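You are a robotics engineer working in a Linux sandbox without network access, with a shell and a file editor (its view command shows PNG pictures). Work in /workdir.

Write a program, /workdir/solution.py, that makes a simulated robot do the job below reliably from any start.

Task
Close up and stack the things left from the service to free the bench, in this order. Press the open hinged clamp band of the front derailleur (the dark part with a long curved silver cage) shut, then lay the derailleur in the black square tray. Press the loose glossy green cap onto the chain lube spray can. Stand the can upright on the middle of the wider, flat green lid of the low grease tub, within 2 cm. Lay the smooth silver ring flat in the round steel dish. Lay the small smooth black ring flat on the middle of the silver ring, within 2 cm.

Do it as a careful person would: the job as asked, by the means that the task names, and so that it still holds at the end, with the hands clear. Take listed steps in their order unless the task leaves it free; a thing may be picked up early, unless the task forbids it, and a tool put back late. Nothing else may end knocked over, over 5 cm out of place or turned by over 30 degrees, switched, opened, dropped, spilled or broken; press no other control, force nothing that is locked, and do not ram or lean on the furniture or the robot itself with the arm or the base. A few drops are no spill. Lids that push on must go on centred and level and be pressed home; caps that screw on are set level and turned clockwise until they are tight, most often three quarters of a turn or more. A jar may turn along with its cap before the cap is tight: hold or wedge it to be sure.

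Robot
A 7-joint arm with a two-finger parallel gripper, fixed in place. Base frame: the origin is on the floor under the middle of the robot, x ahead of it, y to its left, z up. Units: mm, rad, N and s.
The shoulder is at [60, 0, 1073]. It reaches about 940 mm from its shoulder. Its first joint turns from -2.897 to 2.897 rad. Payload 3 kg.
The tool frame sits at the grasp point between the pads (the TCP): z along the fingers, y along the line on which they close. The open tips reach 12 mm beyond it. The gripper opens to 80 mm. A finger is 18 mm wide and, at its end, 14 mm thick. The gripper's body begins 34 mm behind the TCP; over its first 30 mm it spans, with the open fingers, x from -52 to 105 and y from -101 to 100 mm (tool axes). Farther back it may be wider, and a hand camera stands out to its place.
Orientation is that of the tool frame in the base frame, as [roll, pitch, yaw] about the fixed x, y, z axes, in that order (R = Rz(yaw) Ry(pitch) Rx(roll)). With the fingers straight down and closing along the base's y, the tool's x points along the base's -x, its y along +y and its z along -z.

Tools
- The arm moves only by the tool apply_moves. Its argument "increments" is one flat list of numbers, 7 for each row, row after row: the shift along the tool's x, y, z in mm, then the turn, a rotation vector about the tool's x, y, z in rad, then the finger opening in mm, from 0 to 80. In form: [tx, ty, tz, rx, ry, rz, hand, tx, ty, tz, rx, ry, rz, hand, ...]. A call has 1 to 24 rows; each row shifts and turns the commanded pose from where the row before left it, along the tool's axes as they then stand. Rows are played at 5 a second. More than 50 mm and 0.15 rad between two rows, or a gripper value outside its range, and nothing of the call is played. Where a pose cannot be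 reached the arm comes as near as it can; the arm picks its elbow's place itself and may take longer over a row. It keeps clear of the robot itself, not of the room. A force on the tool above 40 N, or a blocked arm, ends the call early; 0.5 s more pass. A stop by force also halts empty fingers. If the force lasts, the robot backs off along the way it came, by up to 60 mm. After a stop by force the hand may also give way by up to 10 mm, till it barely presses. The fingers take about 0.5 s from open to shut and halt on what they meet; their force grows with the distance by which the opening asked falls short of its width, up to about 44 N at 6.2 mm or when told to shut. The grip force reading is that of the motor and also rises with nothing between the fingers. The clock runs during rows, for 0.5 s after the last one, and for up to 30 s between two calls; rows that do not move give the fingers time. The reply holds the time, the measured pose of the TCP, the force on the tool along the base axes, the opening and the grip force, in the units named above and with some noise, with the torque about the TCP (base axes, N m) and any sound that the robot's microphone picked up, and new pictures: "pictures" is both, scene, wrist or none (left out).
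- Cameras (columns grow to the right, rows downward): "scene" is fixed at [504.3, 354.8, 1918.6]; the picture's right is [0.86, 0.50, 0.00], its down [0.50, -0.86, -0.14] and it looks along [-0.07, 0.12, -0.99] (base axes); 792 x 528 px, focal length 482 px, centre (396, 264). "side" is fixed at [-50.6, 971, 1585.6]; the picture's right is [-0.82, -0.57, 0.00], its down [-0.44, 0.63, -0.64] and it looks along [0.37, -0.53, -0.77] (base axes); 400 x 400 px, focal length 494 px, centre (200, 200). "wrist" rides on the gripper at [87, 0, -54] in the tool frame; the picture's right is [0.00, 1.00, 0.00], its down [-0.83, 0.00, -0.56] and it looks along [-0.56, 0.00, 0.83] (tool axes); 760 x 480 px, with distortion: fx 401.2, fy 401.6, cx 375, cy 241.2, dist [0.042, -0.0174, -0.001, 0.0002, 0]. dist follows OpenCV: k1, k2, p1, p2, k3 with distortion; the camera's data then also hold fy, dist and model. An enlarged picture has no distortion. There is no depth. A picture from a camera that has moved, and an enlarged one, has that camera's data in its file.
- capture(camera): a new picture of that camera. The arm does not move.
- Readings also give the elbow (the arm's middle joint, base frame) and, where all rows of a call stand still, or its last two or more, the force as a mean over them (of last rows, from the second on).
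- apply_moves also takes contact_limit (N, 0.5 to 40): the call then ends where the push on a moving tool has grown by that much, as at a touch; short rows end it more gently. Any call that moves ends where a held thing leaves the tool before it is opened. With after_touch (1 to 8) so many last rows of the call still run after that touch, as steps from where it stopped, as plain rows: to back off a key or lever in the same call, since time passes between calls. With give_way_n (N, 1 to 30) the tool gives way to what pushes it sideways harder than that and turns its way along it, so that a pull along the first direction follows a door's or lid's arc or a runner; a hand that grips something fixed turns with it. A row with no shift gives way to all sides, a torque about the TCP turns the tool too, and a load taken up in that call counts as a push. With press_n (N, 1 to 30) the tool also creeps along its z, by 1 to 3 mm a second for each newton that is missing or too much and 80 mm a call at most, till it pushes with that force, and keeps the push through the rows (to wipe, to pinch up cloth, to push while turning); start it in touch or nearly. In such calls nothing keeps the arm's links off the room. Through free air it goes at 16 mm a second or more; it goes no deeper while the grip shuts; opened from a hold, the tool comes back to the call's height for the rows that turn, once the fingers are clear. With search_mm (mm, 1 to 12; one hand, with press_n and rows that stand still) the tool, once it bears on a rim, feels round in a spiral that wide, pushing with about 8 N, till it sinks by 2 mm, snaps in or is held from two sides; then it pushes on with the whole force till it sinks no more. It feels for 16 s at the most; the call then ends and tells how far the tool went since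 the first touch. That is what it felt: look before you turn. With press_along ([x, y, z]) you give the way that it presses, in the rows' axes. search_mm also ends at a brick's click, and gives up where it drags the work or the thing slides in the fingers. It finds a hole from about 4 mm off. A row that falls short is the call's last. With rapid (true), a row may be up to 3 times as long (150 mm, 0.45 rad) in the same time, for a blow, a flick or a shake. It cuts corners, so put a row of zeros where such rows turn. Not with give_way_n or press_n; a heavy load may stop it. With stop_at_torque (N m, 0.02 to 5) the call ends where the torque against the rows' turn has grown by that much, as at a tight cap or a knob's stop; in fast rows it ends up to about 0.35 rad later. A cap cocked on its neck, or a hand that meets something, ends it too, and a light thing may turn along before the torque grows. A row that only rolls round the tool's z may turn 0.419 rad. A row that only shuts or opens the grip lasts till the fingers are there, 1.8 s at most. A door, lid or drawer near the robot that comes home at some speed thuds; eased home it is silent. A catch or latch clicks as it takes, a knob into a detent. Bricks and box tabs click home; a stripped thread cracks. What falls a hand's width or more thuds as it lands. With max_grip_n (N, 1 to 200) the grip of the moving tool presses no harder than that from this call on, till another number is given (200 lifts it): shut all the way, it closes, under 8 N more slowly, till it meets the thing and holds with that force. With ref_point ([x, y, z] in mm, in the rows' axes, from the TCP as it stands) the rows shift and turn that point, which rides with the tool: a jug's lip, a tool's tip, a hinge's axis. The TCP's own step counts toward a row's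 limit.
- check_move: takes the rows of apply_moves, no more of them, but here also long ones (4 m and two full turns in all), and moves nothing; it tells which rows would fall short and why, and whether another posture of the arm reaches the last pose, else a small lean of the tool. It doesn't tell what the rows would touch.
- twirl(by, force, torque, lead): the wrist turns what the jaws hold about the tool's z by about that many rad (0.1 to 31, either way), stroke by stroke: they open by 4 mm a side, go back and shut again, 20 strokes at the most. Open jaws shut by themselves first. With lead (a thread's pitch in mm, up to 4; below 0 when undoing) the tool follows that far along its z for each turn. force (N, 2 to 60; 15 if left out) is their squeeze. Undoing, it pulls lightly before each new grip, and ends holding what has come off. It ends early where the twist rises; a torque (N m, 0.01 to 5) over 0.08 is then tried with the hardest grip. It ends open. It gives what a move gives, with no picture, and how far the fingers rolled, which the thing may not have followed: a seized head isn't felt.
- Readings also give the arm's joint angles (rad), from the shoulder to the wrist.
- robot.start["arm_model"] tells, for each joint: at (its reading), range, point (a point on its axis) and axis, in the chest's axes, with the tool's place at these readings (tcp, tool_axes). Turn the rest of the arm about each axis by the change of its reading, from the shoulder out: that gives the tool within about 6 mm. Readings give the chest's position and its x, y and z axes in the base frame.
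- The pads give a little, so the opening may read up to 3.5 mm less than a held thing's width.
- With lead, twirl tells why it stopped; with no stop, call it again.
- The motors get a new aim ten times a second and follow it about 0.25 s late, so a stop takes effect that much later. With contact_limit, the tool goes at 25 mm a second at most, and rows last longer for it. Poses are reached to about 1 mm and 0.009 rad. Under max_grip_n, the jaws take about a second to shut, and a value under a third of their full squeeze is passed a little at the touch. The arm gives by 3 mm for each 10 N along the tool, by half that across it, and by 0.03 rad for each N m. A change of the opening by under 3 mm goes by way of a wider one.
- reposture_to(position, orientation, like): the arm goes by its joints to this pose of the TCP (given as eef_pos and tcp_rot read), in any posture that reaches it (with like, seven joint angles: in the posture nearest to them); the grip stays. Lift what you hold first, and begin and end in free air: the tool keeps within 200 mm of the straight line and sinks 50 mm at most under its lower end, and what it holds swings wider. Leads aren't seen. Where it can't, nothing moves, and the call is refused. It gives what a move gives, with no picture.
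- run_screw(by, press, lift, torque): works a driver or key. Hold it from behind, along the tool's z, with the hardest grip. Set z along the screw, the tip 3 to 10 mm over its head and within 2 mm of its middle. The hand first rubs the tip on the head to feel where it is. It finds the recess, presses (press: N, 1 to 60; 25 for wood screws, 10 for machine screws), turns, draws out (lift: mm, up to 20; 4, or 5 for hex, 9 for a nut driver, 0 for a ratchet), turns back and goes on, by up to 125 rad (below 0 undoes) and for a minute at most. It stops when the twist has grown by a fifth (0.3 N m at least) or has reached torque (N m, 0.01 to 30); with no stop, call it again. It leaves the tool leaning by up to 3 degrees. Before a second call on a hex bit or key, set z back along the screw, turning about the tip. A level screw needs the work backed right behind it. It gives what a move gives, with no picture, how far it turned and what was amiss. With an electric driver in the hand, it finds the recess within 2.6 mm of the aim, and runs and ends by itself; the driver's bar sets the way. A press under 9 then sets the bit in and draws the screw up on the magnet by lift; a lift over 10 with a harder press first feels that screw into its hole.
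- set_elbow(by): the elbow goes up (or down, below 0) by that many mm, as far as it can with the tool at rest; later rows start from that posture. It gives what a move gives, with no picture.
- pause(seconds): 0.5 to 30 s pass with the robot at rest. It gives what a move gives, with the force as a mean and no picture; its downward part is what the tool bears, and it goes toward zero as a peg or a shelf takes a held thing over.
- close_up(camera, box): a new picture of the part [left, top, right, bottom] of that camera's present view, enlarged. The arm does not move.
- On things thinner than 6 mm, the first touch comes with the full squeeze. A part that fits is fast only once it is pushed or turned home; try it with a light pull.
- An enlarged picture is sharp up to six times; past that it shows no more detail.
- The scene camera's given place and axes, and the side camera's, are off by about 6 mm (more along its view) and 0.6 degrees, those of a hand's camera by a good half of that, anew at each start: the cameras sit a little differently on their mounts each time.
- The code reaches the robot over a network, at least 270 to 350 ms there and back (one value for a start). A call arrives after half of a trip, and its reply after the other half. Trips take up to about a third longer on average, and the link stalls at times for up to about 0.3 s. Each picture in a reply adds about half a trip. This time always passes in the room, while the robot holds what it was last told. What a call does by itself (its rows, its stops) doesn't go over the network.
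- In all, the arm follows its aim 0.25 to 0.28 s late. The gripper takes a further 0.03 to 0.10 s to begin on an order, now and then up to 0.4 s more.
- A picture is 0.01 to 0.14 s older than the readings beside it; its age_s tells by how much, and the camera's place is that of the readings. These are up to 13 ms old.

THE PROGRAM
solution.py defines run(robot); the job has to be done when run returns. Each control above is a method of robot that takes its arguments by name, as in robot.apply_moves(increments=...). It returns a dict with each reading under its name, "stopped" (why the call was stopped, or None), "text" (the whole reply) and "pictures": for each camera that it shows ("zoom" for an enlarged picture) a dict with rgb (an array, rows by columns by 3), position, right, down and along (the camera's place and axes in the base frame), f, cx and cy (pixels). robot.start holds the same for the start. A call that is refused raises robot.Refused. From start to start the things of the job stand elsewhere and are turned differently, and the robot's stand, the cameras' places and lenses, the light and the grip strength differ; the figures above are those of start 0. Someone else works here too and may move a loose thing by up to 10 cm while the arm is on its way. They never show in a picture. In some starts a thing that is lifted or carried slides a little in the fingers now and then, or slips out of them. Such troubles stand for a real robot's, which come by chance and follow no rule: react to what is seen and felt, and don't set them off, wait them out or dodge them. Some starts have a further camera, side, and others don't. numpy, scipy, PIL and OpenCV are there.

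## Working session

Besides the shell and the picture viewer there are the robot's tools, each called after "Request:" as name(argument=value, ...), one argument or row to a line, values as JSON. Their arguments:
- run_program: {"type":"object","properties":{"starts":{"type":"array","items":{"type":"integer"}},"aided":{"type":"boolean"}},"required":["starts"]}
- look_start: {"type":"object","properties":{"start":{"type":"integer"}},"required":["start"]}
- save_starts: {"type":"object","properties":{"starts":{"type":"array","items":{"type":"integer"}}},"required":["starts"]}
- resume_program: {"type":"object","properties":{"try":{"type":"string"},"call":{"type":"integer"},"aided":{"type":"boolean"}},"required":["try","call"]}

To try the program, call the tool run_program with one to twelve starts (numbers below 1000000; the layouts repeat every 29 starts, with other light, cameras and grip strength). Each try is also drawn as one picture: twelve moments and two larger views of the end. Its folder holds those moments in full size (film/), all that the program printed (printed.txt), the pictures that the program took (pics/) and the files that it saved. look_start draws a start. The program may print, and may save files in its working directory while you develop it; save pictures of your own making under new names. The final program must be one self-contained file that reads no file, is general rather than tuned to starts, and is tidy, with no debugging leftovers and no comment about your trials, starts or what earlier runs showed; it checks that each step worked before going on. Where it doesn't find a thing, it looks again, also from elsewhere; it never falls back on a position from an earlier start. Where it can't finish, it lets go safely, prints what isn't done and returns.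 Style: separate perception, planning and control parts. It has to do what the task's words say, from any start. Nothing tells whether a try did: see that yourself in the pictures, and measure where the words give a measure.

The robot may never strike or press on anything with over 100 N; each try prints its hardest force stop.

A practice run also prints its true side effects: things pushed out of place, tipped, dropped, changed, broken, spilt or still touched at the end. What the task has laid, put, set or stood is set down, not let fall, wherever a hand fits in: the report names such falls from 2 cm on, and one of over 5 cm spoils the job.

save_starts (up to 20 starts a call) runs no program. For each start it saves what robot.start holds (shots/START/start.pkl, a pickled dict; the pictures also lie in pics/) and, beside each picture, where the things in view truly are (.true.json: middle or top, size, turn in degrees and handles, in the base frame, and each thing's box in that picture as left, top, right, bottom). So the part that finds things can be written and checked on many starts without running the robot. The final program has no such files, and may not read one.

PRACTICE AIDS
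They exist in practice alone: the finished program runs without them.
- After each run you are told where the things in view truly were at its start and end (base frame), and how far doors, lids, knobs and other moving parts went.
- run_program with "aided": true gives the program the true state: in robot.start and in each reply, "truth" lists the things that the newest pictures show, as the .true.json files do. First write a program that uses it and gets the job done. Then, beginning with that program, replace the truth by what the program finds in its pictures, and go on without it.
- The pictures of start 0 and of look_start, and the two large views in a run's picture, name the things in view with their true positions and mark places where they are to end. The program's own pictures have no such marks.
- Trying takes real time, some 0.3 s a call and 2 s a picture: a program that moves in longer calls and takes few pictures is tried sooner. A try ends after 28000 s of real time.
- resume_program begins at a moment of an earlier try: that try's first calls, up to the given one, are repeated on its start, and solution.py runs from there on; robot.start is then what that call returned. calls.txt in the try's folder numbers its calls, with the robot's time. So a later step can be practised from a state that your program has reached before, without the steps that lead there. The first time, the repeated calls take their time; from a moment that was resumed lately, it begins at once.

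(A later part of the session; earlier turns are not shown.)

```bash
cd /workdir && cat src/p3_control.py
```

```text
# ======================================================================================
# Control: moving the arm, looking with its camera, taking things and setting them down
# ======================================================================================

FREE_PACE, CARRY_PACE, GUARDED_PACE, TOUCH_PACE = 42.0, 25.0, 4.5, 1.5  # mm a row
LIGHT_GRIP, FULL_GRIP = 6.0, 200.0
SLIDE = 18.0  # How far a load may have slid in the fingers unseen.


class Setback(Exception):
    """Something went otherwise than planned; the step may be tried again."""


class Missing(Exception):
    """A thing of the job was not found anywhere."""


class Arm:
    """The robot's moves, each reckoned from the pose that it last reported."""

    def __init__(self, robot, model):
        self.robot, self.model, self.jaws = robot, model, 80.0
        self.read(robot.start)

    def read(self, reply):
        self.reply, self.opening = reply, reply["opening"]
        self.pose = Pose(reply["eef_pos"], Rotation.from_euler("xyz", reply["tcp_rot"]).as_matrix())

    def call(self, control, **arguments):
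        try:
            self.read(control(**arguments))
        except self.robot.Refused as refusal:
            raise Setback(f"the robot refused a move: {refusal}") from refusal

    def play(self, poses, limit=None, **options):
        """Go through the poses. With a force limit, tells whether a touch ended the move."""
        rows = [[*a.local(b.p), *rotvec(a.R.T @ b.R), self.jaws] for a, b in zip([self.pose] + poses, poses)]
        if limit:
            options["contact_limit"] = limit
        for k in range(0, len(rows), 24):
            self.call(self.robot.apply_moves, increments=np.ravel(rows[k:k + 24]).tolist(), **options)
            stopped = self.reply["stopped"]
            if stopped and limit and "force" in stopped:
                return True
            if stopped:
                raise Setback(stopped)
        if self.pose.gap(poses[-1])[0] > 15:
            raise Setback("the arm fell short of its aim")
        return False

    def move(self, goal, pace):
        if np.max(np.array(self.pose.gap(goal)) / [0.5, 0.005]) > 1:
            self.play(self.model.leg(self.pose, goal, pace))

    def feel(self, goal, limit, pace=GUARDED_PACE):
        """Go slowly to the goal or to a touch; tells whether it touched."""
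        shift, turn = self.pose.gap(goal)
        count = max(1, math.ceil(shift / pace), math.ceil(turn / 0.05))
        return self.play(self.model.between(self.pose, goal, np.arange(1, count + 1) / count), limit)

    def creep(self, goal):
        """Go slowly to a goal in free air."""
        if self.feel(goal, 7.0) and self.feel(goal, 7.0):
            raise Setback("the hand met something on its way")

    def settle(self, goal):
        """Creep to the goal, and correct what is left of the error."""
        for _ in range(3):
            self.creep(goal)
            if np.max(np.array(self.pose.gap(goal)) / [1.0, 0.01]) < 1:
                break

    def untwist(self):
        """Long moves let the elbow drift aside till the first joint runs out; bring it back up."""
        if abs(self.reply["joint angles"][2]) > 0.5:
            self.call(self.robot.set_elbow, by=150)
        angles = self.model.solve(self.pose) if abs(self.reply["joint angles"][2]) > 0.3 else None
        if angles is not None:
            with contextlib.suppress(self.robot.Refused):
                self.read(self.robot.reposture_to(position=self.reply["eef_pos"], orientation=self.reply["tcp_rot"],
                                                  like=angles.tolist()))

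    def set_jaws(self, opening, force=FULL_GRIP):
        self.jaws = min(float(opening), 80.0)
        self.play([self.pose] * 3, max_grip_n=force)

    def weight(self):
        self.call(self.robot.pause, seconds=2.0)
        return -self.reply["force"][2]

    def heard(self, sound):
        return any(line.startswith("heard") and sound in line for line in self.reply["text"].splitlines())


class Handler:
    """Finds things with the cameras, and takes and places them under the hand camera's eye."""

    def __init__(self, robot):
        self.robot, self.bench = robot, Bench()
        self.model = ArmModel(robot.start)
        self.planner, self.arm = Planner(self.model, self.bench), Arm(robot, self.model)
        self.camera = self.arm.pose.inverse() @ camera_pose(robot.start["pictures"]["wrist"])
        self.fixed_cameras = [name for name in ("scene", "side") if name in robot.start["pictures"]]
        self.mount, self.hold, self.dropped = None, None, set()
        self.view, self.view_reply, self.found_in = None, None, {}

    # ------------------------------------------------------------------------ moving

    def travel(self, goal):
        """Go up, across and down to the goal; down by feel where something near stands higher."""
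        arm, pace = self.arm, CARRY_PACE if self.hold else FREE_PACE
        if flat_distance(arm.pose.p, goal.p) > 15 or arm.pose.gap(goal)[1] > 0.2:
            height = self.planner.crossing_height(arm.pose, goal, arm.opening, self.hold)
            for pose in (arm.pose, goal):
                arm.move(pose.at_height(max(pose.p[2], height)), pace)
                if self.hold is None:
                    arm.untwist()
        near = self.planner.surroundings(goal.p, 220)[:-1]
        clear = near[:, 2].max() + 25 if len(near) else 0
        if goal.p[2] < min(clear, arm.pose.p[2]):
            arm.move(goal.at_height(min(clear, arm.pose.p[2])), CARRY_PACE)
            arm.creep(goal)
        else:
            arm.move(goal, CARRY_PACE if goal.p[2] < arm.pose.p[2] else pace)
        self.check_hold()

    def rise(self):
        self.travel(self.arm.pose.at_height(max(self.arm.pose.p[2], self.bench.height + TRAVEL_HEIGHT)))

    @staticmethod
    def chosen(plan, what):
        if math.isinf(plan[0]):
            raise Setback(f"the arm has no clear way to {what}")
        return plan[1]

    # ------------------------------------------------------------------------ looking

    def look(self):
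        """The hand camera's picture from here, with the fingers and what they hold left out.

        The camera's place is reckoned from the tool's reading, so that sight and moves agree.
        """
        if self.view_reply is not self.arm.reply:
            picture = self.robot.capture(camera="wrist")["pictures"]["wrist"]
            tool = Pose(self.arm.pose.p, camera_pose(picture).R @ self.camera.R.T)
            view = View(picture, tool @ self.camera, self.mount)
            for hull in finger_hulls(self.arm.opening):
                view.hide(tool.world(hull))
            if self.hold:
                held = tool @ self.hold.pose
                if isinstance(self.hold.shape, Turned):
                    held = held_pose(view, self.hold.shape, held, tool)
                    self.hold.pose = tool.inverse() @ held
                for part in self.hold.shape.parts:
                    view.hide(held.world(part))
            self.view, self.view_reply = view, self.arm.reply
        return self.view

    def aim_camera(self, point, side=None):
        """Bring the point into view; tells whether the arm could."""
        plan = self.planner.view_of(point, self.camera, self.arm.pose, self.hold, side)
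        if not math.isinf(plan[0]):
            self.travel(plan[1])
        return not math.isinf(plan[0])

    def survey(self, shapes):
        """Take leads from the start's pictures, calibrate the hand camera, and confirm each thing with it."""
        views = [View(self.robot.start["pictures"][name]) for name in ("scene", "wrist")]
        for shape in shapes:
            for view in views:
                leads = self.bench.leads(view, shape, self.model.shoulder, REACH)
                if leads and leads[0].match + leads[0].score > 1.25:
                    self.bench.poses[shape] = leads[0].pose
                    break
        self.calibrate_camera()
        for shape in shapes:
            try:
                self.find(shape)
            except (Missing, Setback) as reason:
                print(f"survey: {reason}")
                self.bench.poses.pop(shape, None)

    def calibrate_camera(self):
        for point in self.planner.calibration_points():
            views = []
            for pose in self.planner.calibration_views(point, self.camera):
                try:
                    self.travel(pose)
                except Setback as setback:
                    print(f"calibration: {setback}")
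                views.append(self.look())
            result = calibrate(views, point)
            if result:
                self.mount = result[0]
                self.bench.set_height(result[1])
                return
        raise Setback("the hand camera could not be calibrated")

    def places_to_look(self, shape):
        """Points, and sides to see them from: where it was last, where the fixed cameras show it, and everywhere."""
        last = self.bench.poses.get(shape)
        if last is not None:
            yield last.p, None
        if last is not None and shape in self.bench.homes and shape in SURE_FROM_TWO_SIDES:
            self.bench.upset.add(shape)
            yield from ((last.p + 70 * heading(bearing), heading(bearing)) for bearing in BEARINGS[::4])
        for _ in range(2):
            for name in self.fixed_cameras:
                view = View(self.robot.capture(camera=name)["pictures"][name])
                for lead in self.bench.leads(view, shape, self.model.shoulder, REACH)[:3]:
                    yield lead.pose.p, None
            self.aim_camera(max(self.planner.sweep()[:12], key=lambda point: flat_distance(point, self.arm.pose.p)))
        yield from itertools.product(self.planner.sweep(), [None])

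    def in_view(self, shape):
        """Whether the camera, from where it is, has the whole of the thing's known place near it."""
        if shape not in self.bench.poses:
            return False
        points = (self.arm.pose @ self.camera).local(self.bench.poses[shape].world(shape.hull))
        slopes = points[:, :2] / np.maximum(points[:, 2:], 1)
        return points[:, 2].max() < 480 and np.all(np.abs(slopes + [0, 0.13]) < [0.8, 0.42])

    def see(self, shape, around):
        """The thing's pose if most of it shows from here, else None."""
        if shape in self.bench.upset:
            pose = self.see_from_two_sides(shape, around)
        else:
            pose = self.bench.recognise(self.look(), shape, around, 170)
        if pose is None or shape_support(self.view, shape, pose)[1] < 0.5:
            return None
        self.found_in[shape] = self.view
        return pose

    def see_from_two_sides(self, shape, around):
        """The pose of a thing that may lie in any way: each good lead is also looked at along its length."""
        first = self.look()
        needed = SURE_FROM_TWO_SIDES[shape] - 0.06
        leads = [s for s in self.bench.leads(first, shape, around, 170) if s.match > needed]
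        while leads:
            middle, along = leads[0].middle, heading(leads[0].pose.bearing)
            near = [s for s in leads if flat_distance(s.middle, middle) < shape.radius]
            leads = [s for s in leads if s not in near]
            if self.aim_camera(middle, along if along @ (middle - first.pose.p) > 0 else -along):
                guesses = [near[:4], self.bench.leads(self.look(), shape, middle, 50)[:3]]
                pose = self.bench.locate([first, self.view], shape, guesses)
                if pose is not None:
                    return pose
        return None

    def find(self, shape):
        """The thing's pose, from a fresh picture of the hand camera."""
        pose = self.see(shape, self.bench.poses[shape].p) if self.in_view(shape) else None
        places = self.places_to_look(shape)
        while pose is None:
            point, side = next(places, (None, None))
            if point is None:
                raise Missing(f"the {shape.name} was not found")
            if self.aim_camera(point + UP * shape.height / 2, side):
                pose = self.see(shape, point)
        return pose

    def approach(self, shape, plan, rise):
        """Hover over the planned tool pose, and give that pose as it is after a last look.

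        A thing that does not show from there, yet is found again where it was, is only hidden.
        """
        hidden = False
        for _ in range(5):
            expected, goal = self.bench.poses[shape], self.chosen(plan(), f"the {shape.name}")
            held = self.hold.pose if self.hold else Pose()
            self.travel(self.planner.lookout(goal, rise, self.hold))
            seen = self.bench.recognise(self.look(), shape, expected.p, 130) or (expected if hidden else None)
            if seen is not None:
                slide = held @ self.hold.pose.inverse() if self.hold else Pose()
                fitted = seen @ expected.inverse() @ goal @ slide
                if np.max(np.array(fitted.gap(goal)) / [10, 0.12]) < 1:
                    return fitted
            if seen is None or flat_distance(seen.p, expected.p) > 10:
                hidden = self.find(shape).gap(expected)[0] < 4
        raise Setback(f"the {shape.name} was not where it had just been seen")

    # ------------------------------------------------------------------------ handling

    def litter_around(self, shape, half=80):
        pose = self.bench.poses[shape]
        view = self.found_in[shape].without(pose.world(shape.hull), 6)
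        return clutter(view, np.append(pose.world(UP * shape.height / 2)[:2], self.bench.heights(shape)[0] + 4), half)

    def take(self, shape, place, rise):
        """Take the thing with a grip that also suits the way of placing it.

        A round one that has fallen, or is hemmed in, is first stood where it was at the start.
        """
        for _ in range(6):
            pose, round_thing = self.find(shape), isinstance(shape, Turned)
            if not (round_thing and pose.tilt > 0.7) and self.grasp(shape, GRIPS[shape], place, rise):
                return
            at_home = self.bench.stands(shape) and flat_distance(pose.p, self.bench.homes[shape].p) < 20
            if at_home or not round_thing or not self.stand_up(shape):
                break
        raise Setback(f"the arm cannot both take and place the {shape.name}")

    def grasp(self, shape, grips, place, rise=55):
        """Take the thing with the best of the grips and lift it a little; tells whether any of them served."""
        arm = self.arm
        grip = self.planner.grip(shape, grips, place, arm.pose)
        if grip is None:
            return False
        arm.jaws = grip.opening
        goal = self.approach(shape, lambda: self.planner.pick(shape, grip, arm.pose, self.litter_around(shape)), rise)
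        between_pads = unit(UP - goal.R[:, 1] * goal.R[2, 1])
        arm.settle(goal.shifted(between_pads * min(self.bench.heights(shape)[1] + 17 - goal.p[2], 40)))
        if arm.feel(goal, 6.0, 3.0):
            if arm.pose.p[2] > goal.p[2] + 3.5:
                raise Setback(f"the fingers met something on their way to the {shape.name}")
            arm.move(arm.pose.raised(1.0), TOUCH_PACE)
        arm.set_jaws(0, LIGHT_GRIP)
        arm.set_jaws(0, FULL_GRIP)
        if abs(arm.opening - grip.width) > 4:
            raise Setback(f"the fingers did not close on the {shape.name}")
        held = arm.pose.inverse() @ self.bench.poses.pop(shape)
        held = held.shifted([0, grip.tcp.inverse().p[1] - held.p[1], 0])
        if isinstance(shape, Turned):
            held.R = rot(swing(grip.tcp.R[2], held.axis)) @ grip.tcp.R.T
        self.hold = Hold(shape, grip, held, arm.pose @ held)
        arm.move(arm.pose.raised(15), GUARDED_PACE)
        self.check_hold()
        return True

    def still_holds(self):
        return self.arm.opening > max(self.hold.grip.width - 8, 1.2)

    def check_hold(self):
        if self.hold and not self.still_holds():
            raise Setback(f"the {self.hold.shape.name} left the fingers")

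    def set_down(self, goal):
        """Lower the held thing till it rests. More touches level one that sags; one that has slid stays higher."""
        sag = SAG.get(self.hold.shape, 0.0)
        self.arm.settle(goal.raised(SLIDE + 4 + sag))
        for _ in range(3):
            touched = self.arm.feel(goal.raised(-SLIDE), 9.0 if sag else 4.0, TOUCH_PACE)
            self.check_hold()
            if touched and self.arm.pose.p[2] < goal.p[2] + 5:
                return
        if not touched or self.arm.pose.p[2] > goal.p[2] + SLIDE:
            raise Setback(f"the {self.hold.shape.name} did not come to rest where it should")

    def let_go(self, rise):
        """Open the fingers a little and draw the hand up."""
        arm, opening = self.arm, self.hold.grip.opening
        self.note_release()
        arm.set_jaws(opening)
        arm.move(arm.pose.raised(30), GUARDED_PACE * 2)
        self.travel(arm.pose.raised(rise - 30))

    def note_release(self):
        """Until it is seen again, the thing is taken to be under the hand: standing, unless it was held askew."""
        shape, pose = self.hold.shape, self.arm.pose @ self.hold.pose
        self.bench.poses[shape] = pose if pose.tilt > 0.7 else self.bench.upright(shape, pose)
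        if pose.tilt > 0.19:
            self.bench.upset.add(shape)
        self.hold = None

    def put(self, target, place, rise, retreat):
        """Carry the held thing to the target, set it down as place plans it, and let go."""
        goal = self.approach(target, lambda: place(self.hold), rise)
        self.travel(goal.raised(rise))
        self.set_down(goal)
        self.let_go(retreat)

    def stand_up(self, shape):
        """Bring a fallen round thing onto its foot at home, or a step nearer to that; tells whether the arm could."""
        pose, litter, top = self.bench.poses[shape], self.litter_around(shape, 230), shape.height - END_GRIP

        def at_home(hold):
            return self.planner.righted(hold, self.arm.pose)

        def aside(hold):
            return self.planner.aside(hold, pose, litter, self.arm.pose)

        if shape is CAPPED_CAN:
            return (self.relocate(shape, fallen_grips(shape, pose, [top], [PAD_MIDDLE]), at_home, pose.tilt)
                    or self.relocate(shape, fallen_grips(shape, pose, [80, 105, 55, 30, END_GRIP]), aside))
        middle = shape.height / 2
        heights = [top, END_GRIP, middle] if shape is CAP else [middle, shape.height, shape.height + 4]
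        return self.relocate(shape, fallen_grips(shape, pose, heights), at_home)

    def relocate(self, shape, grips, place, hang=0.0):
        """Take the thing, let it swing by the angle hang and set it down; tells whether any of the grips served."""
        if not self.grasp(shape, grips, lambda hold: place(hold.swung(hang))):
            return False
        if hang:
            self.let_hang(hang)
        goal = self.chosen(place(self.hold), f"a place for the {shape.name}")
        self.travel(goal.raised(30))
        self.set_down(goal)
        self.let_go(70)
        return True

    def let_hang(self, angle):
        """Lift a lying thing by its top in a light grip, so that it turns upright between the pads."""
        arm, shape = self.arm, self.hold.shape
        arm.set_jaws(0, LIGHT_GRIP)
        try:
            arm.move(arm.pose.at_height(self.bench.height + shape.height + 10), 2 * GUARDED_PACE)
            arm.weight()
        finally:
            arm.set_jaws(0, FULL_GRIP)
        self.hold = self.hold.swung(angle)
        self.hold.origin = self.bench.homes[shape]
        self.check_hold()

    def recover(self):
        """After a setback: put back what is still held, open the fingers and rise."""
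        for attempt in range(3):
            try:
                self.empty_hand(attempt == 0)
                self.rise()
                return
            except Setback as setback:
                print(f"freeing the hand: {setback}")

    def empty_hand(self, go_back):
        """Set a held thing down where it was taken, or else where it is; note one that is gone."""
        arm, hold = self.arm, self.hold
        arm.weight()
        if hold:
            self.bench.upset.add(hold.shape)
        if hold is None:
            if arm.jaws == 0 and arm.opening > 2:
                arm.set_jaws(arm.opening + 10)
        elif not self.still_holds():
            self.dropped.add(hold.shape)
            self.note_release()
        else:
            if go_back:
                self.travel(self.chosen(self.planner.back(hold, arm.pose), "where the thing was taken").raised(45))
            arm.feel(arm.pose.raised(self.bench.height - 10 - (arm.pose @ hold.pose).p[2]), 5.0, 3.0)
            self.let_go(60)
```

```bash
cd /workdir && cat src/p0_geometry.py && grep -n "DERAILLEUR\|HINGE\|BAND" src/p1_perception.py
```

```text
"""Clear a bicycle repair bench: derailleur, spray can with its cap, and two rings.

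The file has five parts: geometry, perception, planning, control and the job itself.
Lengths are in mm, angles in rad and forces in N; poses are in the robot's base frame.
"""
import contextlib
import copy
import functools
import itertools
import math
from collections import namedtuple

import cv2
import numpy as np
from scipy import fft, ndimage
from scipy.optimize import least_squares
from scipy.spatial import cKDTree
from scipy.spatial.transform import Rotation

# ======================================================================================
# Geometry
# ======================================================================================

UP = np.array([0.0, 0.0, 1.0])
BEARINGS = np.radians(np.arange(0, 360, 15))


def unit(v):
    v = np.asarray(v, float)
    return v / np.linalg.norm(v)


def rot(vector):
    return cv2.Rodrigues(np.asarray(vector, float))[0]


def rotvec(matrix):
    return Rotation.from_matrix(matrix).as_rotvec()


def about_z(angle):
    return rot([0.0, 0.0, angle])


def tipped(bearing, tilt):
    """Axes whose z is tilted from the vertical towards the bearing; y stays level."""
    return about_z(bearing) @ rot([0.0, tilt, 0.0])


def heading(angle):
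    return np.array([math.cos(angle), math.sin(angle), 0.0])


def wrap(angle):
    return (angle + math.pi) % (2 * math.pi) - math.pi


def swing(a, b):
    """The smallest rotation that takes the unit vector a to b, as a rotation vector."""
    axis = np.cross(a, b)
    sine = np.linalg.norm(axis)
    if sine < 1e-9:
        return np.zeros(3) if np.dot(a, b) > 0 else math.pi * unit(np.cross(a, [0.6, 0.8, 0.0]))
    return axis / sine * math.atan2(sine, np.dot(a, b))


def circle(radius, z, count):
    a = np.arange(count) * 2 * math.pi / count
    return np.column_stack([radius * np.cos(a), radius * np.sin(a), np.full(count, float(z))])


def lattice(*axes):
    return np.stack(np.meshgrid(*axes, indexing="ij"), -1).reshape(-1, len(axes)).astype(float)


def flat_distance(a, b):
    return math.hypot(a[0] - b[0], a[1] - b[1])


class Pose:
    """A rigid placement: position p and rotation matrix R."""

    def __init__(self, p=(0.0, 0.0, 0.0), R=None):
        self.p = np.array(p, float)
        self.R = np.eye(3) if R is None else np.array(R, float)

    def __matmul__(self, other):
        return Pose(self.p + self.R @ other.p, self.R @ other.R)

    def inverse(self):
        return Pose(-self.R.T @ self.p, self.R.T)

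    def world(self, points):
        return np.asarray(points, float) @ self.R.T + self.p

    def local(self, points):
        return (np.asarray(points, float) - self.p) @ self.R

    def shifted(self, by):
        return Pose(self.p + by, self.R)

    def raised(self, by):
        return self.shifted(UP * by)

    def at_height(self, z):
        return self.raised(z - self.p[2])

    def spun(self, angle):
        return Pose(self.p, self.R @ about_z(angle))

    def turned(self, vector, centre):
        turn = rot(vector)
        return Pose(centre + turn @ (self.p - centre), turn @ self.R)

    def gap(self, other):
        """Distance and angle to another pose."""
        return np.linalg.norm(self.p - other.p), np.linalg.norm(rotvec(self.R.T @ other.R))

    @property
    def axis(self):
        return self.R[:, 2]

    @property
    def tilt(self):
        return math.acos(np.clip(self.R[2, 2], -1, 1))

    @property
    def bearing(self):
        """The direction towards which the z axis leans."""
        return math.atan2(self.R[1, 2], self.R[0, 2])

    @property
    def yaw(self):
        return math.atan2(self.R[1, 0], self.R[0, 0])


312:HINGE = np.array([-26.2, -22.7, 17.0])
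313:BAND_CENTRE, BAND_RADIUS, BAND_WIDTH = np.array([-26.2, -4.7, 17.3]), 17.2, 16.0
340:DERAILLEUR = derailleur_shape()
345:    arc = [BAND_CENTRE - HINGE + BAND_RADIUS * np.array([0, math.cos(a), math.sin(a)])
347:    side, lug = np.array([BAND_WIDTH / 2, 0, 0]), np.array([0, 45.0, 4.5])
350:    hinge = Pose(HINGE, rot([angle, 0, 0]))
709:MAY_REST_ON = {DERAILLEUR: [TRAY], CAP: [DISH, TUB], CAPPED_CAN: [TUB], SILVER_RING: [DISH],
712:SURE_MATCH = {DERAILLEUR: 0.64, TRAY: 0.64, CAN: 0.64, CAP: 0.7, CAPPED_CAN: 0.68, TUB: 0.75, DISH: 0.75,
714:SURE_FROM_TWO_SIDES = {DERAILLEUR: 0.6, CAP: 0.74, CAPPED_CAN: 0.7, SILVER_RING: 0.67, BLACK_RING: 0.82}
```

```bash
cd /workdir && sed -n 1,420p src/p1_perception.py
```

```text
# ======================================================================================
# Perception: cameras, the shapes of the things, and finding those shapes in pictures
# ======================================================================================


def camera_pose(picture):
    axes = np.column_stack([picture["right"], picture["down"], picture["along"]])
    return Pose(picture["position"], Rotation.from_matrix(axes).as_matrix())


class View:
    """One picture and its camera's pose as given; mount is a measured correction of that pose."""

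    def __init__(self, picture, given=None, mount=None):
        self.rgb = picture["rgb"]
        self.height, self.width = self.rgb.shape[:2]
        self.given = given or camera_pose(picture)
        self.pose = self.given @ (mount or Pose())
        self.focal = np.array([picture["f"], picture.get("fy", picture["f"])])
        self.centre = np.array([picture["cx"], picture["cy"]]) - 0.5
        self.distortion = picture.get("dist")
        self.usable = np.zeros((self.height, self.width), np.float32)
        self.usable[3:-3, 3:-3] = 1
        self.tone = np.log(self.rgb.astype(np.float32) + 15)
        self.dish, self._slopes = None, None  # The dish's pose, where its wall is to be reckoned with.

    def project(self, points):
        c = self.pose.local(points)
        n = c[..., :2] / np.maximum(c[..., 2:], 1.0)
        if self.distortion is not None:
            k1, k2, p1, p2 = self.distortion[:4]
            x, y = n[..., 0], n[..., 1]
            r = np.minimum(x * x + y * y, 2.0)
            gain = 1 + k1 * r + k2 * r * r
            n = np.stack([x * gain + 2 * p1 * x * y + p2 * (r + 2 * x * x),
                          y * gain + 2 * p2 * x * y + p1 * (r + 2 * y * y)], -1)
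        return n * self.focal + self.centre

    def on_plane(self, pixels, z):
        n = (np.asarray(pixels, float).reshape(-1, 2) - self.centre) / self.focal
        if self.distortion is not None:
            n = cv2.undistortPoints(n[:, None], np.eye(3), np.array(self.distortion, float))[:, 0]
        rays = np.column_stack([n, np.ones(len(n))]) @ self.pose.R.T
        return self.pose.p + rays * ((z - self.pose.p[2]) / np.minimum(rays[:, 2:], -1e-3))

    def mm_per_pixel(self, points):
        return np.maximum(self.pose.local(points)[..., 2], 1.0) / self.focal[0]

    @staticmethod
    def sample(image, pixels):
        grid = np.clip(pixels, -9, 9000).astype(np.float32)
        grid = grid if grid.ndim == 3 else grid[:, None]
        values = cv2.remap(image, grid, None, cv2.INTER_LINEAR)
        return values.reshape(pixels.shape[:-1] + image.shape[2:])

    def sees(self, pixels):
        return self.sample(self.usable, pixels) > 0.99

    def hide(self, points, margin=4):
        """Leave out the part of the picture that the hull of these points covers."""
        points = points[self.pose.local(points)[:, 2] > 8]
        if len(points) > 2:
            hull = cv2.convexHull(np.clip(self.project(points), -4000, 4000).astype(np.int32))
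            cv2.fillConvexPoly(self.usable, hull, 0)
            cv2.polylines(self.usable, [hull], True, 0, 2 * margin)

    def without(self, points, margin):
        view = copy.copy(self)
        view.usable = self.usable.copy()
        view.hide(points, margin)
        return view

    def colours(self, points):
        """The colours at those of the points that are in view."""
        pixels = self.project(points)
        return self.sample(self.rgb, pixels)[self.sees(pixels)].astype(float) + 1

    @property
    def slopes(self):
        if self._slopes is None:
            self._slopes = tone_slopes(self.tone, 0.8)
        return self._slopes

    def from_above(self, corner, cells, step):
        """The picture laid flat on a level plane: its tones, and where they are usable."""
        grid = lattice(np.arange(cells[0]), np.arange(cells[1]), [0]) * step + corner
        pixels = self.project(grid).reshape(cells[0], cells[1], 2)
        shrink = step / float(np.median(self.mm_per_pixel(grid[::97])))
        tone = cv2.GaussianBlur(self.tone, (0, 0), 0.4 * shrink) if shrink > 1.2 else self.tone
        return self.sample(tone, pixels), self.sees(pixels)


def tone_slopes(tone, sigma):
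    """Slopes of the three colour tones along the columns and along the rows."""
    smooth = cv2.GaussianBlur(tone, (0, 0), sigma)
    return cv2.Scharr(smooth, -1, 1, 0, scale=1 / 32), cv2.Scharr(smooth, -1, 0, 1, scale=1 / 32)


# ---------------------------------------------------------------------------- shapes


def trace(corners, spacing, closed=True):
    """Points and tangents along a polyline."""
    corners = np.asarray(corners, float)
    if closed:
        corners = np.vstack([corners, corners[:1]])
    steps = np.diff(corners, axis=0)
    ends = np.cumsum(np.linalg.norm(steps, axis=1))
    along = np.arange(spacing / 2, ends[-1], spacing)
    side = np.searchsorted(ends, along)
    tangents = steps[side] / np.linalg.norm(steps[side], axis=1, keepdims=True)
    return corners[side + 1] - tangents * (ends[side] - along)[:, None], tangents


def level(corners, z):
    return np.column_stack([np.asarray(corners, float), np.full(len(corners), float(z))])


def oval(x, y, short, long, degrees, z):
    return Pose([x, y, z], about_z(math.radians(degrees))).world(circle(0.5, 0, 24) * [short, long, 1])


def rounded_box(half_x, half_y, radius, z):
    arc = circle(radius, 0, 24)
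    return np.vstack([arc[np.arange(6 * k, 6 * k + 7) % 24] + [sx * (half_x - radius), sy * (half_y - radius), z]
                      for k, (sx, sy) in enumerate([(1, 1), (-1, 1), (-1, -1), (1, -1)])])


def joined(traces):
    return np.vstack([t[0] for t in traces]), np.vstack([t[1] for t in traces])


class Turned:
    """A round thing: its section as (radius, height) corners, with the origin under its foot.

    rims are the circles that show as edges, walls the stretches whose outline shows, and
    marks the circles that are looked for from above.
    """

    def __init__(self, name, section, rims, walls, marks, looks_right):
        self.name, self.rims, self.walls, self.looks_right = name, rims, walls, looks_right
        self.radius, self.height = np.max(section, axis=0)
        self.turns, self.step = [0.0], min(1.6, self.radius / 14)
        self.marks = [(z, trace(circle(r, 0, 72), 0.7), 1.0) for r, z in marks]
        self.hull = np.vstack([circle(r, z, 20) for r, z in section if r > 0])
        self.parts = [self.hull]
        outline = np.vstack([section, trace(level(section, 0), 11)[0][:, :2]])
        self.skin = np.vstack([circle(r, z, 1 + int(0.7 * r)) for r, z in outline])
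        solid = np.zeros((int(self.height * 4) + 17, int(self.radius * 4) + 17), np.uint8)
        cv2.fillPoly(solid, [np.round(np.array(section) * 4 + 8).astype(np.int32)], 1)
        self._solid = solid > 0

    def blocks(self, points, eye, start=1.5):
        """Which of the points (own frame) the thing's own body hides from the eye."""
        rays = eye - points
        rays /= np.linalg.norm(rays, axis=1, keepdims=True)
        along = np.arange(start, math.hypot(2 * self.radius, self.height), 1.0)
        q = points[:, None] + rays[:, None] * along[None, :, None]
        row = np.clip(q[..., 2] * 4 + 8.5, 0, self._solid.shape[0] - 1).astype(int)
        column = np.clip(np.hypot(q[..., 0], q[..., 1]) * 4 + 8.5, 0, self._solid.shape[1] - 1).astype(int)
        return self._solid[row, column].sum(1) > 1

    def edges(self, eye):
        """Points and tangents (own frame) of the edges that show from the eye."""
        points, tangents = joined([trace(circle(r, z, 72), 1.2 + r / 25) for r, z in self.rims])
        outward = points * [1, 1, 0] / np.hypot(points[:, :1], points[:, 1:2])
        hidden = self.blocks(points + 0.5 * outward, eye) & self.blocks(points - 0.5 * outward, eye)
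        traces = [(points[~hidden], tangents[~hidden])]
        away, bearing = math.hypot(eye[0], eye[1]), math.atan2(eye[1], eye[0])
        for r0, z0, r1, z1 in self.walls:
            cosine = (r0 + (r1 - r0) * (eye[2] - z0) / (z1 - z0)) / max(away, 1e-6)
            for side in (-1, 1) if abs(cosine) < 0.95 else ():
                out = heading(bearing + side * math.acos(cosine))
                line, along = trace([out * r0 + UP * z0, out * r1 + UP * z1], 2.0, closed=False)
                hidden = self.blocks(line + out, eye)
                traces.append((line[~hidden], along[~hidden]))
        return joined(traces)


class Rounded(Turned):
    """A convex, glossy round thing: its highlights wander, so only its outline and rims count."""

    def __init__(self, name, section, rims, marks, looks_right):
        super().__init__(name, section, rims, [], marks, looks_right)
        self._surface = np.vstack([circle(r, z, 90) for r, z in section if r > 0])

    def edges(self, eye):
        middle = UP * self.height / 2
        rays = (self._surface - eye) @ rot(swing(UP, unit(middle - eye)))
        flat = rays[:, :2] / np.maximum(rays[:, 2:], 30) * max(np.linalg.norm(middle - eye), 30)
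        order = cv2.convexHull(flat.astype(np.float32), returnPoints=False)[:, 0]
        order = np.append(order, order[0])
        ends = np.append(0, np.cumsum(np.linalg.norm(np.diff(flat[order], axis=0), axis=1)))
        along = np.arange(0.5, ends[-1] - 0.5, 1.5)
        before, after = (np.column_stack([np.interp(along + k, ends, c) for c in self._surface[order].T])
                         for k in (-0.5, 0.5))
        outline = (before + after) / 2, (after - before) / np.linalg.norm(after - before, axis=1, keepdims=True)
        return joined([outline, super().edges(eye)]) if self.rims else outline


class Outlined:
    """A thing known by lines on it; marks are the level ones that are looked for from above."""

    def __init__(self, name, lines, marks, parts, turns, step, looks_right):
        self.name, self.marks, self.turns, self.step, self.looks_right = name, marks, turns, step, looks_right
        self.parts = parts
        self.hull = self.skin = np.vstack(parts)
        self._edges = joined(lines)
        self.radius = np.hypot(self.hull[:, 0], self.hull[:, 1]).max()
        self.height = self.hull[:, 2].max()

    def edges(self, eye):
        return self._edges


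def brightness(view, pose, points):
    colours = view.colours(pose.world(points))
    return colours.mean(1) if len(colours) > 3 else np.full(1, np.nan)


def is_green(colours):
    return (colours[..., 1] > 1.16 * colours[..., 0] + 3) & (colours[..., 1] > 1.06 * colours[..., 2] + 2)


def green_share(view, pose, points):
    colours = view.colours(pose.world(points))
    return is_green(colours).mean() if len(colours) > 3 else np.nan


def disc(radius, z):
    return np.vstack([circle(radius * k / 4, z, 10 * k) for k in range(1, 5)])


def looks_black_ring(view, pose):
    """Its glossy top may shine, so it is told by being thin: the ground shows in and around it."""
    close, apart = (np.median(brightness(view, pose, circle(r, 10, 40))) for r in (21, 28))
    hole = np.percentile(brightness(view, pose, disc(10, 10)), 80)
    return 0.68 < close / apart < 1.05 and 0.78 < close / hole < 1.45


def looks_silver_ring(view, pose):
    band = brightness(view, pose, circle(18.5, 12, 40))
    around = np.median(brightness(view, pose, circle(31, 6, 40)))
    return np.percentile(band, 20) > 0.5 * around and not green_share(view, pose, circle(18.5, 12, 40)) > 0.3


def looks_dish(view, pose):
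    return np.median(brightness(view, pose, disc(50, 13))) > 0.8 * np.median(brightness(view, pose, circle(88, 20, 60)))


def looks_cap(view, pose):
    return green_share(view, pose, disc(24, 30)) > 0.55


def looks_tub(view, pose):
    return green_share(view, pose, circle(38, 49, 60)) > 0.8


def looks_can(view, pose):
    nozzle = np.median(brightness(view, pose, disc(6, 161)))
    return nozzle > 70 and not green_share(view, pose, disc(24, 142)) > 0.4


def looks_capped_can(view, pose):
    return green_share(view, pose, disc(24, 160)) > 0.55


def looks_tray(view, pose):
    inside = np.median(brightness(view, pose, lattice(np.arange(-70, 71, 14), np.arange(-84, 85, 14), [25])))
    return inside < 0.75 * np.median(brightness(view, pose, trace(rounded_box(108, 124, 20, 25), 8)[0]))


def looks_derailleur(view, pose):
    return np.median(brightness(view, pose, lattice([-6, 0, 6, 12], np.arange(-42, 25, 5), [12]))) < 170


RING_BORE = 14.5


def ring_shape(name, outer, height, looks_right, inner=RING_BORE):
    section = [(inner, 0), (outer, 0), (outer, height), (inner, height)]
    top = [(inner, height), (outer, height)]
    return Turned(name, section, top + [(inner, 0), (outer, 0)], [(outer, 0, outer, height)], top, looks_right)


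BLACK_RING = ring_shape("black ring", 17.35, 9.8, looks_black_ring)
SILVER_RING = ring_shape("silver ring", 22.1, 11.8, looks_silver_ring)
RINGS = (SILVER_RING, BLACK_RING)
DISH_FLOOR = 13.2
DISH = Turned("steel dish", [(0, 0), (64, 0), (74.2, 41.6), (72, 41.6), (63.2, 12.7), (0, 12.7)],
              [(74.2, 41.6), (63.2, 12.7)], [], [(74.2, 41.6), (63.2, 12.7)], looks_dish)
CAP_SECTION = [(32.5, 0), (31.7, 41), (31.3, 42.9), (30.2, 44.5), (28.6, 45.6), (26.7, 46), (0, 46)]
CAP = Rounded("green cap", [(0, 0)] + CAP_SECTION, [], [(31.5, 43)], looks_cap)
TUB = Turned("grease tub", [(0, 0), (39, 0), (39, 35), (43, 35), (43, 47.5), (42, 49), (0, 49)],
             [(42.5, 48.6), (38.9, 1.5)], [(39, 0, 39, 35)], [(42.5, 48.5)], looks_tub)
CAN = Turned("spray can", [(0, 0), (32.6, 0), (32.6, 125), (24, 141), (16.5, 146), (16.5, 149.5), (8, 149.5),
                           (8, 161.5), (0, 161.5)],
             [(32.7, 0), (32.5, 124), (16.2, 149.4), (13.1, 149.5), (7.8, 160)], [(32.6, 3, 32.6, 123)],
             [(32.6, 2), (32.5, 124), (16.2, 149.5), (13.1, 149.5), (7.8, 160)], looks_can)
CAP_SEAT = 130.3
CAPPED_CAN = Rounded("capped spray can", [(0, 0), (32.6, 0)] + [(r, CAP_SEAT + z) for r, z in CAP_SECTION],
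                     [(32.6, CAP_SEAT)], [(31.5, 173), (32.6, 2)], looks_capped_can)

TRAY_FLOOR, TRAY_RIM, TRAY_INSIDE = 3.5, 34.0, (73.0, 88.0)
TRAY = Outlined("black tray",
                [trace(rounded_box(87.5, 102.8, 13, TRAY_RIM), 4), trace(rounded_box(81.7, 97, 13, TRAY_RIM), 8)],
                [(TRAY_RIM, trace(rounded_box(87.5, 102.8, 13, 0), 1.5), 1.0)],
                [np.vstack([trace(rounded_box(73 + k, 88 + k, 13, z), 8)[0] for k, z in [(3, 3), (9, 34), (15, 34)]])],
                np.radians(np.arange(0, 180, 3)), 2.5, looks_tray)

# The derailleur's frame: z up from its foot, x along the clamp's hinge towards the cage.
HINGE = np.array([-26.2, -22.7, 17.0])
BAND_CENTRE, BAND_RADIUS, BAND_WIDTH = np.array([-26.2, -4.7, 17.3]), 17.2, 16.0
CAGE_TOP = [(-1.4, -85.5), (-4.9, -78.9), (18.6, -65.5), (21.5, -57.5), (34.9, -37.5), (45.2, -13.1), (49.9, 13.2),
            (47.2, 31.4), (37.7, 44.3), (40.4, 52.0), (51.8, 53.2), (65.2, 48.9), (69.1, 42.2), (66.0, 8.0),
            (56.9, -27.5), (40.5, -56.0), (19.8, -74.9)]
CAGE_HOLES = [(51.3, 43.0, 6.1, 21.9, 77), (56.6, 19.4, 8.0, 20.6, 4), (54.1, -6.2, 6.6, 6.6, 0),
              (50.3, -23.9, 6.7, 6.7, 0), (37.9, -45.8, 9.8, 24.8, 144)]
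CAGE_LOW = [(-16.2, -92.0), (-20.2, -84.8), (3.8, -70.7), (6.3, -62.4), (19.5, -41.5), (29.5, -15.0), (34.3, 11.0),
            (31.8, 27.0), (22.3, 40.0), (25.0, 48.5)]
FOOT = [(-12.5, -30), (-9, -43), (-3, -50.5), (4, -52.2), (11, -50), (17, -42), (22, -30), (26, -10), (26, 5),
        (22, 18), (16, 29), (8, 34), (0, 34)]
CABLE_ARM = [(34, 52), (31, 62), (29.5, 75), (30.5, 88), (34.5, 102), (38, 114), (38, 126)]


def derailleur_shape():
    cage = [level(CAGE_TOP, 51.7)] + [oval(*hole, 51.7) for hole in CAGE_HOLES]
    screws = [oval(-3.5, y, 7.4, 7.4, 0, 27.5) for y in (12, 27.3)]
    low = trace(level(CAGE_LOW, 34.5), 2.0, closed=False)
    foot = trace(level(FOOT, 6), 2.0, closed=False)
    lines = [trace(loop, 1.5) for loop in cage + screws + [oval(4.7, -9.6, 15.2, 15.2, 0, 5.5)]] + [low, foot]
    marks = [(51.7, joined([trace(loop, 1.0) for loop in cage]), 3.0), (34.5, low, 1.0)]
    top, under, base, arm = (trace(level(line, z), 8)[0] for line, z in
                             [(CAGE_TOP, 52), (CAGE_LOW, 33), (FOOT, 0), (CABLE_ARM, 36)])
    parts = [np.vstack([top, under, base]), np.vstack([arm - [4, 0, 0], arm + [4, 0, 5]]),
             lattice([-35, -19], [-24, -12, 0, 12, 22], [0, 17, 34])]
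    return Outlined("derailleur", lines, marks, parts, np.radians(np.arange(0, 360, 4)), 1.6, looks_derailleur)


DERAILLEUR = derailleur_shape()


def band_edges(angle):
    """The edges of the clamp's hinged half (derailleur's frame) when it is open by the angle."""
    arc = [BAND_CENTRE - HINGE + BAND_RADIUS * np.array([0, math.cos(a), math.sin(a)])
           for a in np.radians(np.arange(170, 14, -5))]
    side, lug = np.array([BAND_WIDTH / 2, 0, 0]), np.array([0, 45.0, 4.5])
    points, tangents = joined([trace(np.vstack([arc, lug]) + k * side, 1.0, closed=False) for k in (-1, 1)]
                              + [trace([lug - side, lug + side], 0.7, closed=False)])
    hinge = Pose(HINGE, rot([angle, 0, 0]))
    return hinge.world(points), tangents @ hinge.R.T


def finger_hulls(opening):
    """Corners (tool frame) of the tip and of the shank of each finger."""
    half = opening / 2
    tip = lattice([-9.5, 9.5], [half - 1, half + 14], [-8, 11])
    shank = np.vstack([lattice([-10, 10], [half, half + 15], [-6]), lattice([-11, 11], [half + 3, half + 29], [-36])])
    return [hull * [1, side, 1] for side in (-1, 1) for hull in (tip, shank)]


# ---------------------------------------------------------------------------- fitting


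def behind_dish_wall(view, points):
    """Which points lie on one side of the dish's wall while the sight line passes its rim on the other."""
    points, eye = view.dish.local(points), view.dish.local(view.pose.p)
    at_rim = points + (eye - points) * (DISH.height - points[:, 2:]) / (eye[2] - points[:, 2:])
    within, over = np.hypot(*points.T[:2]) < 54 + 0.48 * points[:, 2], np.hypot(*at_rim.T[:2]) < DISH.radius
    return (points[:, 2] < DISH.height) & (within != over)


def edge_profiles(view, points, tangents, offsets):
    """Edge strength across the projected edges, at offsets in mm, for the points in view."""
    pixels = view.project(points)
    along = view.project(points + 0.3 * tangents) - pixels
    scale = view.mm_per_pixel(points)
    length = np.linalg.norm(along, axis=1)
    keep = view.sees(pixels) & (length * scale > 0.05)
    if view.dish is not None:
        keep &= ~behind_dish_wall(view, points)
    if not keep.any():
        return keep, None, None, None, None
    pixels, scale, along = pixels[keep], scale[keep], along[keep] / length[keep, None]
    normals = along[:, ::-1] * [1, -1]
    spots = pixels[:, None] + normals[:, None] * (offsets[None, :] / scale[:, None])[..., None]
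    gx, gy = (view.sample(slope, spots) for slope in view.slopes)
    across = np.linalg.norm(gx * normals[:, None, :1] + gy * normals[:, None, 1:], axis=2)
    askew = np.linalg.norm(gx * along[:, None, :1] + gy * along[:, None, 1:], axis=2)
    return keep, pixels, normals, scale, np.maximum(across - 1.5 * askew, 0) * view.sees(spots)


def saturated(strength):
    return strength ** 2 / (strength ** 2 + 0.025 ** 2)


def support(view, points, tangents, slack=0.5):
    """How well the picture bears out these edges (0 to 1), and the share of them in view."""
    slack = max(slack, 0.7 * float(np.median(view.mm_per_pixel(points))))
    keep, _, _, _, strength = edge_profiles(view, points, tangents, np.linspace(-slack, slack, 5))
    return (float(saturated(strength.max(1)).mean()) if keep.any() else 0.0), float(keep.mean())


def shape_support(view, shape, pose, slack=0.5):
    points, tangents = shape.edges(pose.local(view.pose.p))
    return support(view, pose.world(points), tangents @ pose.R.T, slack)


def edge_matches(view, shape, pose, reach):
    """For the shape's edge points, the nearest clear edge of the picture within reach."""
    points, tangents = shape.edges(pose.local(view.pose.p))
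    if len(points) < 8:
        return None
    reach = max(reach, 1.5 * float(view.mm_per_pixel(pose.world(points.mean(0)))))
    offsets = np.linspace(-reach, reach, 31)
    keep, pixels, normals, scale, strength = edge_profiles(view, pose.world(points), tangents @ pose.R.T, offsets)
    if keep.sum() < 8:
        return None
    before, at, after = strength[:, :-2], strength[:, 1:-1], strength[:, 2:]
    merit = ((at > before) & (at >= after)) * np.sqrt(at) * saturated(at) * np.exp(-(offsets[1:-1] / reach) ** 2)
```

```bash
cd /workdir && ls runs | tail -15 && ls runs/062_start135 runs/062_start135/pics | head -120 && cat dev/calls.py && cat dev/debug.py && cat dev/x_slide.py && cat dev/x_steps.py
```

```text
060_start27
060_start28
061_start21
061_start3
062_start130
062_start131
062_start132
062_start133
062_start134
062_start135
062_start136
062_start137
062_start138
062_start139
063_start135
runs/062_start135:
calls.txt
film
film.png
pics
printed.txt
solution.py

runs/062_start135/pics:
000_scene.json
000_scene.png
000_side.json
000_side.png
000_wrist.json
000_wrist.png
006_wrist.json
006_wrist.png
010_wrist.json
010_wrist.png
016_wrist.json
016_wrist.png
020_wrist.json
020_wrist.png
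024_wrist.json
024_wrist.png
029_wrist.json
029_wrist.png
034_wrist.json
034_wrist.png
038_wrist.json
038_wrist.png
042_wrist.json
042_wrist.png
047_wrist.json
047_wrist.png
052_wrist.json
052_wrist.png
056_wrist.json
056_wrist.png
071_wrist.json
071_wrist.png
074_wrist.json
074_wrist.png
079_wrist.json
079_wrist.png
084_wrist.json
084_wrist.png
096_wrist.json
096_wrist.png
101_wrist.json
101_wrist.png
102_scene.json
102_scene.png
103_side.json
103_side.png
112_scene.json
112_scene.png
113_side.json
113_side.png
129_wrist.json
129_wrist.png
132_wrist.json
132_wrist.png
136_wrist.json
136_wrist.png
141_wrist.json
141_wrist.png
144_wrist.json
144_wrist.png
156_wrist.json
156_wrist.png
160_wrist.json
160_wrist.png
174_wrist.json
174_wrist.png
177_wrist.json
177_wrist.png
181_wrist.json
181_wrist.png
192_wrist.json
192_wrist.png
204_wrist.json
204_wrist.png
211_wrist.json
211_wrist.png
214_wrist.json
214_wrist.png
217_wrist.json
217_wrist.png
227_wrist.json
227_wrist.png
238_wrist.json
238_wrist.png
242_wrist.json
242_wrist.png
245_wrist.json
245_wrist.png
248_wrist.json
248_wrist.png
258_wrist.json
258_wrist.png
265_wrist.json
265_wrist.png
268_wrist.json
268_wrist.png
275_wrist.json
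275_wrist.png
283_wrist.json
283_wrist.png
292_wrist.json
292_wrist.png
298_wrist.json
298_wrist.png
301_wrist.json
301_wrist.png
309_wrist.json
309_wrist.png
313_wrist.json
313_wrist.png
316_wrist.json
import sys,glob
run=sys.argv[1]; a,b=int(sys.argv[2]),int(sys.argv[3])
pics=[f.split('/')[-1][:-4] for f in sorted(glob.glob(f'/workdir/runs/{run}/pics/*.png')) if '/000' not in f]
k=0; t0=0; out=[]
for l in open(f'/workdir/runs/{run}/calls.txt'):
    p=l.split()
    if not p[0].isdigit(): continue
    n,t,name=int(p[0]),float(p[1]),p[3]; s=name[:5] if name!='apply_moves' else ''
    if name=='capture': s=pics[k]; k+=1
    if a<=n<=b: out.append('%d:%s(%.1f)'%(n,s,t-t0))
    t0=t
print(' '.join(out))


# ---------------------------------------------------------------- development logging
import time as _t, pickle as _pk
_LOG = open("log.txt", "w")
_T0 = _t.time()
def _log(*a): print("%5.0f" % (_t.time() - _T0), *a, file=_LOG, flush=True)
_NAMES = {"derailleur": "front derailleur", "black tray": "gear tray", "spray can": "chain lube can", "capped spray can": "chain lube can",
          "grease tub": "grease tub lid", "silver ring": "headset cup", "steel dish": "parts dish", "black ring": "headset spacer", "green cap": "lid"}
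_TRUTH = {}; _JOB = []; _MAX_CALLS = [450]
def _f(v, n=1): return "[" + " ".join(("%." + str(n) + "f") % x for x in v) + "]"
class _Spy:
    def __init__(s, r): s.r = r; s.start = r.start; s.Refused = r.Refused; s.n = 0; s.take(r.start)
    def take(s, rep):
        for t in rep.get("truth") or []:
            if t["name"] == "derailleur clamp band":
                if abs(t["now"] - _TRUTH.get("band", 100)) > 0.9: _log("      band truth", t["now"]); _TRUTH["band"] = t["now"]
            if t["name"] not in _NAMES.values(): continue
            if t["name"] == "gear tray" and "tilt" not in t: continue
            old = _TRUTH.get(t["name"]); _TRUTH[t["name"]] = t
            if "top" in t: t["centre"] = t["top"]
            if old and "centre" in t and "centre" in old and (np.abs(np.array(t["centre"]) - old["centre"]).max() > 3 or abs((t.get("tilt") or 0) - (old.get("tilt") or 0)) > 2):
                far = "eef_pos" in rep and flat_distance(rep["eef_pos"], t["centre"]) > 50
                if _JOB and _JOB[0].handler.hold and _NAMES[_JOB[0].handler.hold.shape.name] == t["name"]: continue
                _log("      TRUTH-MOVED" if far else "      truth", t["name"], t["centre"], t.get("yaw"), "tilt", t.get("tilt"), "was", old["centre"])
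    def held(s, rep):
        h = _JOB and _JOB[0].handler.hold
        if not h or "eef_pos" not in rep: return ""
        t = [t for t in rep.get("truth") or [] if t["name"] == _NAMES[h.shape.name]]
        if not t: return ""
        tool = Pose(rep["eef_pos"], Rotation.from_euler("xyz", rep["tcp_rot"]).as_matrix()); b = tool @ h.pose
        mid = b.world([0, 0, {"derailleur": 18.4, "capped spray can": 81}.get(h.shape.name, h.shape.height / 2)])
        return "| HELD true-tool %s true-belief %s tilt %s/%.0f" % (_f(tool.local(t[0]["centre"]), 0), _f(np.array(t[0]["centre"]) - mid, 0), t[0].get("tilt"), math.degrees(b.tilt))
    def __getattr__(s, name):
        def call(**k):
            if s.n > _MAX_CALLS[0]: raise Missing("development limit on calls")
            rep = getattr(s.r, name)(**k); s.n += 1
            extra = [l for l in rep.get("text", "").splitlines() if l.startswith("heard") or "reach" in l]
            if name == "capture": _log("#%d capture" % s.n, k["camera"], "eef", _f(_JOB[0].arm.pose.p))
            elif "eef_pos" in rep:
                _log("#%d" % s.n, name[:5], "%2d" % (len(k.get("increments", [])) // 7), k.get("contact_limit", ""), "t%.0f" % rep["time_s"], _f(rep["eef_pos"]), "F", _f(rep["force"]), "op", rep["opening"], "q", _f(rep["joint angles"], 1),
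                     ("touch" if "as much as was asked" in (rep["stopped"] or "") else "STOP " + rep["stopped"][:200] if rep["stopped"] else ""), *extra, s.held(rep))
            s.take(rep)
            return rep
        return call
def _wrap(cls, name, show):
    old = getattr(cls, name)
    def new(self, *a, **k):
        out = old(self, *a, **k); show(self, out, *a); return out
    setattr(cls, name, new)
def _seen(bench, out, view, shape, *a):
    if out is None: return _log("   NOT seen", shape.name); 
    t = _TRUTH.get(_NAMES[shape.name]); err = ""
    if t: err = "err " + _f(out.p[:2] - np.array(t.get("centre", t.get("top"))[:2]))
    _log("   seen", shape.name, _f(out.p), "yaw %.0f tilt %.0f" % (math.degrees(out.yaw), math.degrees(out.tilt)), "match %.2f share %.2f" % shape_support(view, shape, out), err)
_wrap(Bench, "recognise", _seen)
def _located(bench, out, views, shape, *a):
    t = _TRUTH.get(_NAMES[shape.name]); true = t and "true %s tilt %s" % (t["centre"], t.get("tilt"))
    if out is None: return _log("   NOT located", shape.name, true)
    _log("   LOCATED", shape.name, _f(out.world(UP * {"derailleur": 18.4, "capped spray can": 81}.get(shape.name, shape.height / 2))), "tilt %.0f" % math.degrees(out.tilt), "stands" * bool(bench.stands(shape)),
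         "match", _f([shape_support(v, shape, out)[0] for v in views], 2), "base %.0f" % np.linalg.norm(views[0].pose.p - views[1].pose.p), true)
_wrap(Bench, "locate", _located)
_wrap(Planner, "grip", lambda p, out, shape, grips, *a: _log("   grip", shape.name, len(grips), out and (_f(out.tcp.p), "rel %.2f" % (math.pi - out.tcp.tilt), "w %.0f" % out.width)))
_wrap(Job, "__init__", lambda j, *a: (_JOB.append(j), _log("   camera", _f(j.handler.camera.p, 2), _f(rotvec(j.handler.camera.R), 5))))
_wrap(Bench, "leads", lambda b, out, view, shape, *a: _log("   leads", shape.name, *[_f(s.pose.p[:2], 0) + "%.2f" % (s.match + s.score) for s in out[:3]]))
_wrap(Handler, "travel", lambda *a: None)
_chosen = Handler.chosen
def _chosen2(plan, what):
    _log("   plan %.2f" % plan[0], what, *([_f(_JOB[0].planner.model.split(plan[1]), 2)] if len(plan) > 1 else [])); return _chosen(plan, what)
Handler.chosen = staticmethod(_chosen2)
def _wrapf(name, show):
    old = globals()[name]
    def new(*a, **k):
        out = old(*a, **k); show(out, *a); return out
    globals()[name] = new
_wrapf("calibrate", lambda out, *a: _log("   calibrate", out and (_f(out[0].p), _f(rotvec(out[0].R), 4), "%.2f" % out[1])))
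_wrapf("band_opening", lambda out, *a: _log("   band %.0f" % math.degrees(out)))
_wrapf("held_pose", lambda out, view, shape, expected, tool: _log("   held", shape.name, "shift", _f((out.p - expected.p) @ tool.R), "turn %.3f" % out.gap(expected)[1], "match %.2f -> %.2f" % (shape_support(view, shape, expected)[0], shape_support(view, shape, out)[0])))
_print = print
def print(*a, **k):
    _print(*a, **k)
    if "file" not in k: _log("PRINT", *a)
_run = run
def run(robot):
    _run(_Spy(robot))
    _log("end")

# ---- development: pretend that the load slid down unseen (belief is wrong), or that the snap is not heard
_SD = Handler.set_down
def _sd(h, goal):
    k = int(abs(h.robot.start["eef_pos"][0]) * 10) % 4
    d = _FAKE.get(h.hold.shape, [0] * 4)[k]
    if d and h.hold.shape not in _USED:
        _USED.append(h.hold.shape); _log("FAKE", h.hold.shape.name, d); goal = goal.shifted(d)
    return _SD(h, goal)
_USED = []
Handler.set_down = _sd
_FAKE = {CAP: [[0, 0, -14], [0, 0, -26], [7, 7, -4], [0, 0, 12]], CAPPED_CAN: [[0, 0, -14], [0, 0, 12], [0, 0, -14], [0, 0, -24]],
         DERAILLEUR: [[0, 0, -12]] * 4}

_init = Job.__init__
def _init2(job, robot):
    _init(job, robot); job.steps = [job.steps[k] for k in _STEPS]
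Job.__init__ = _init2
```

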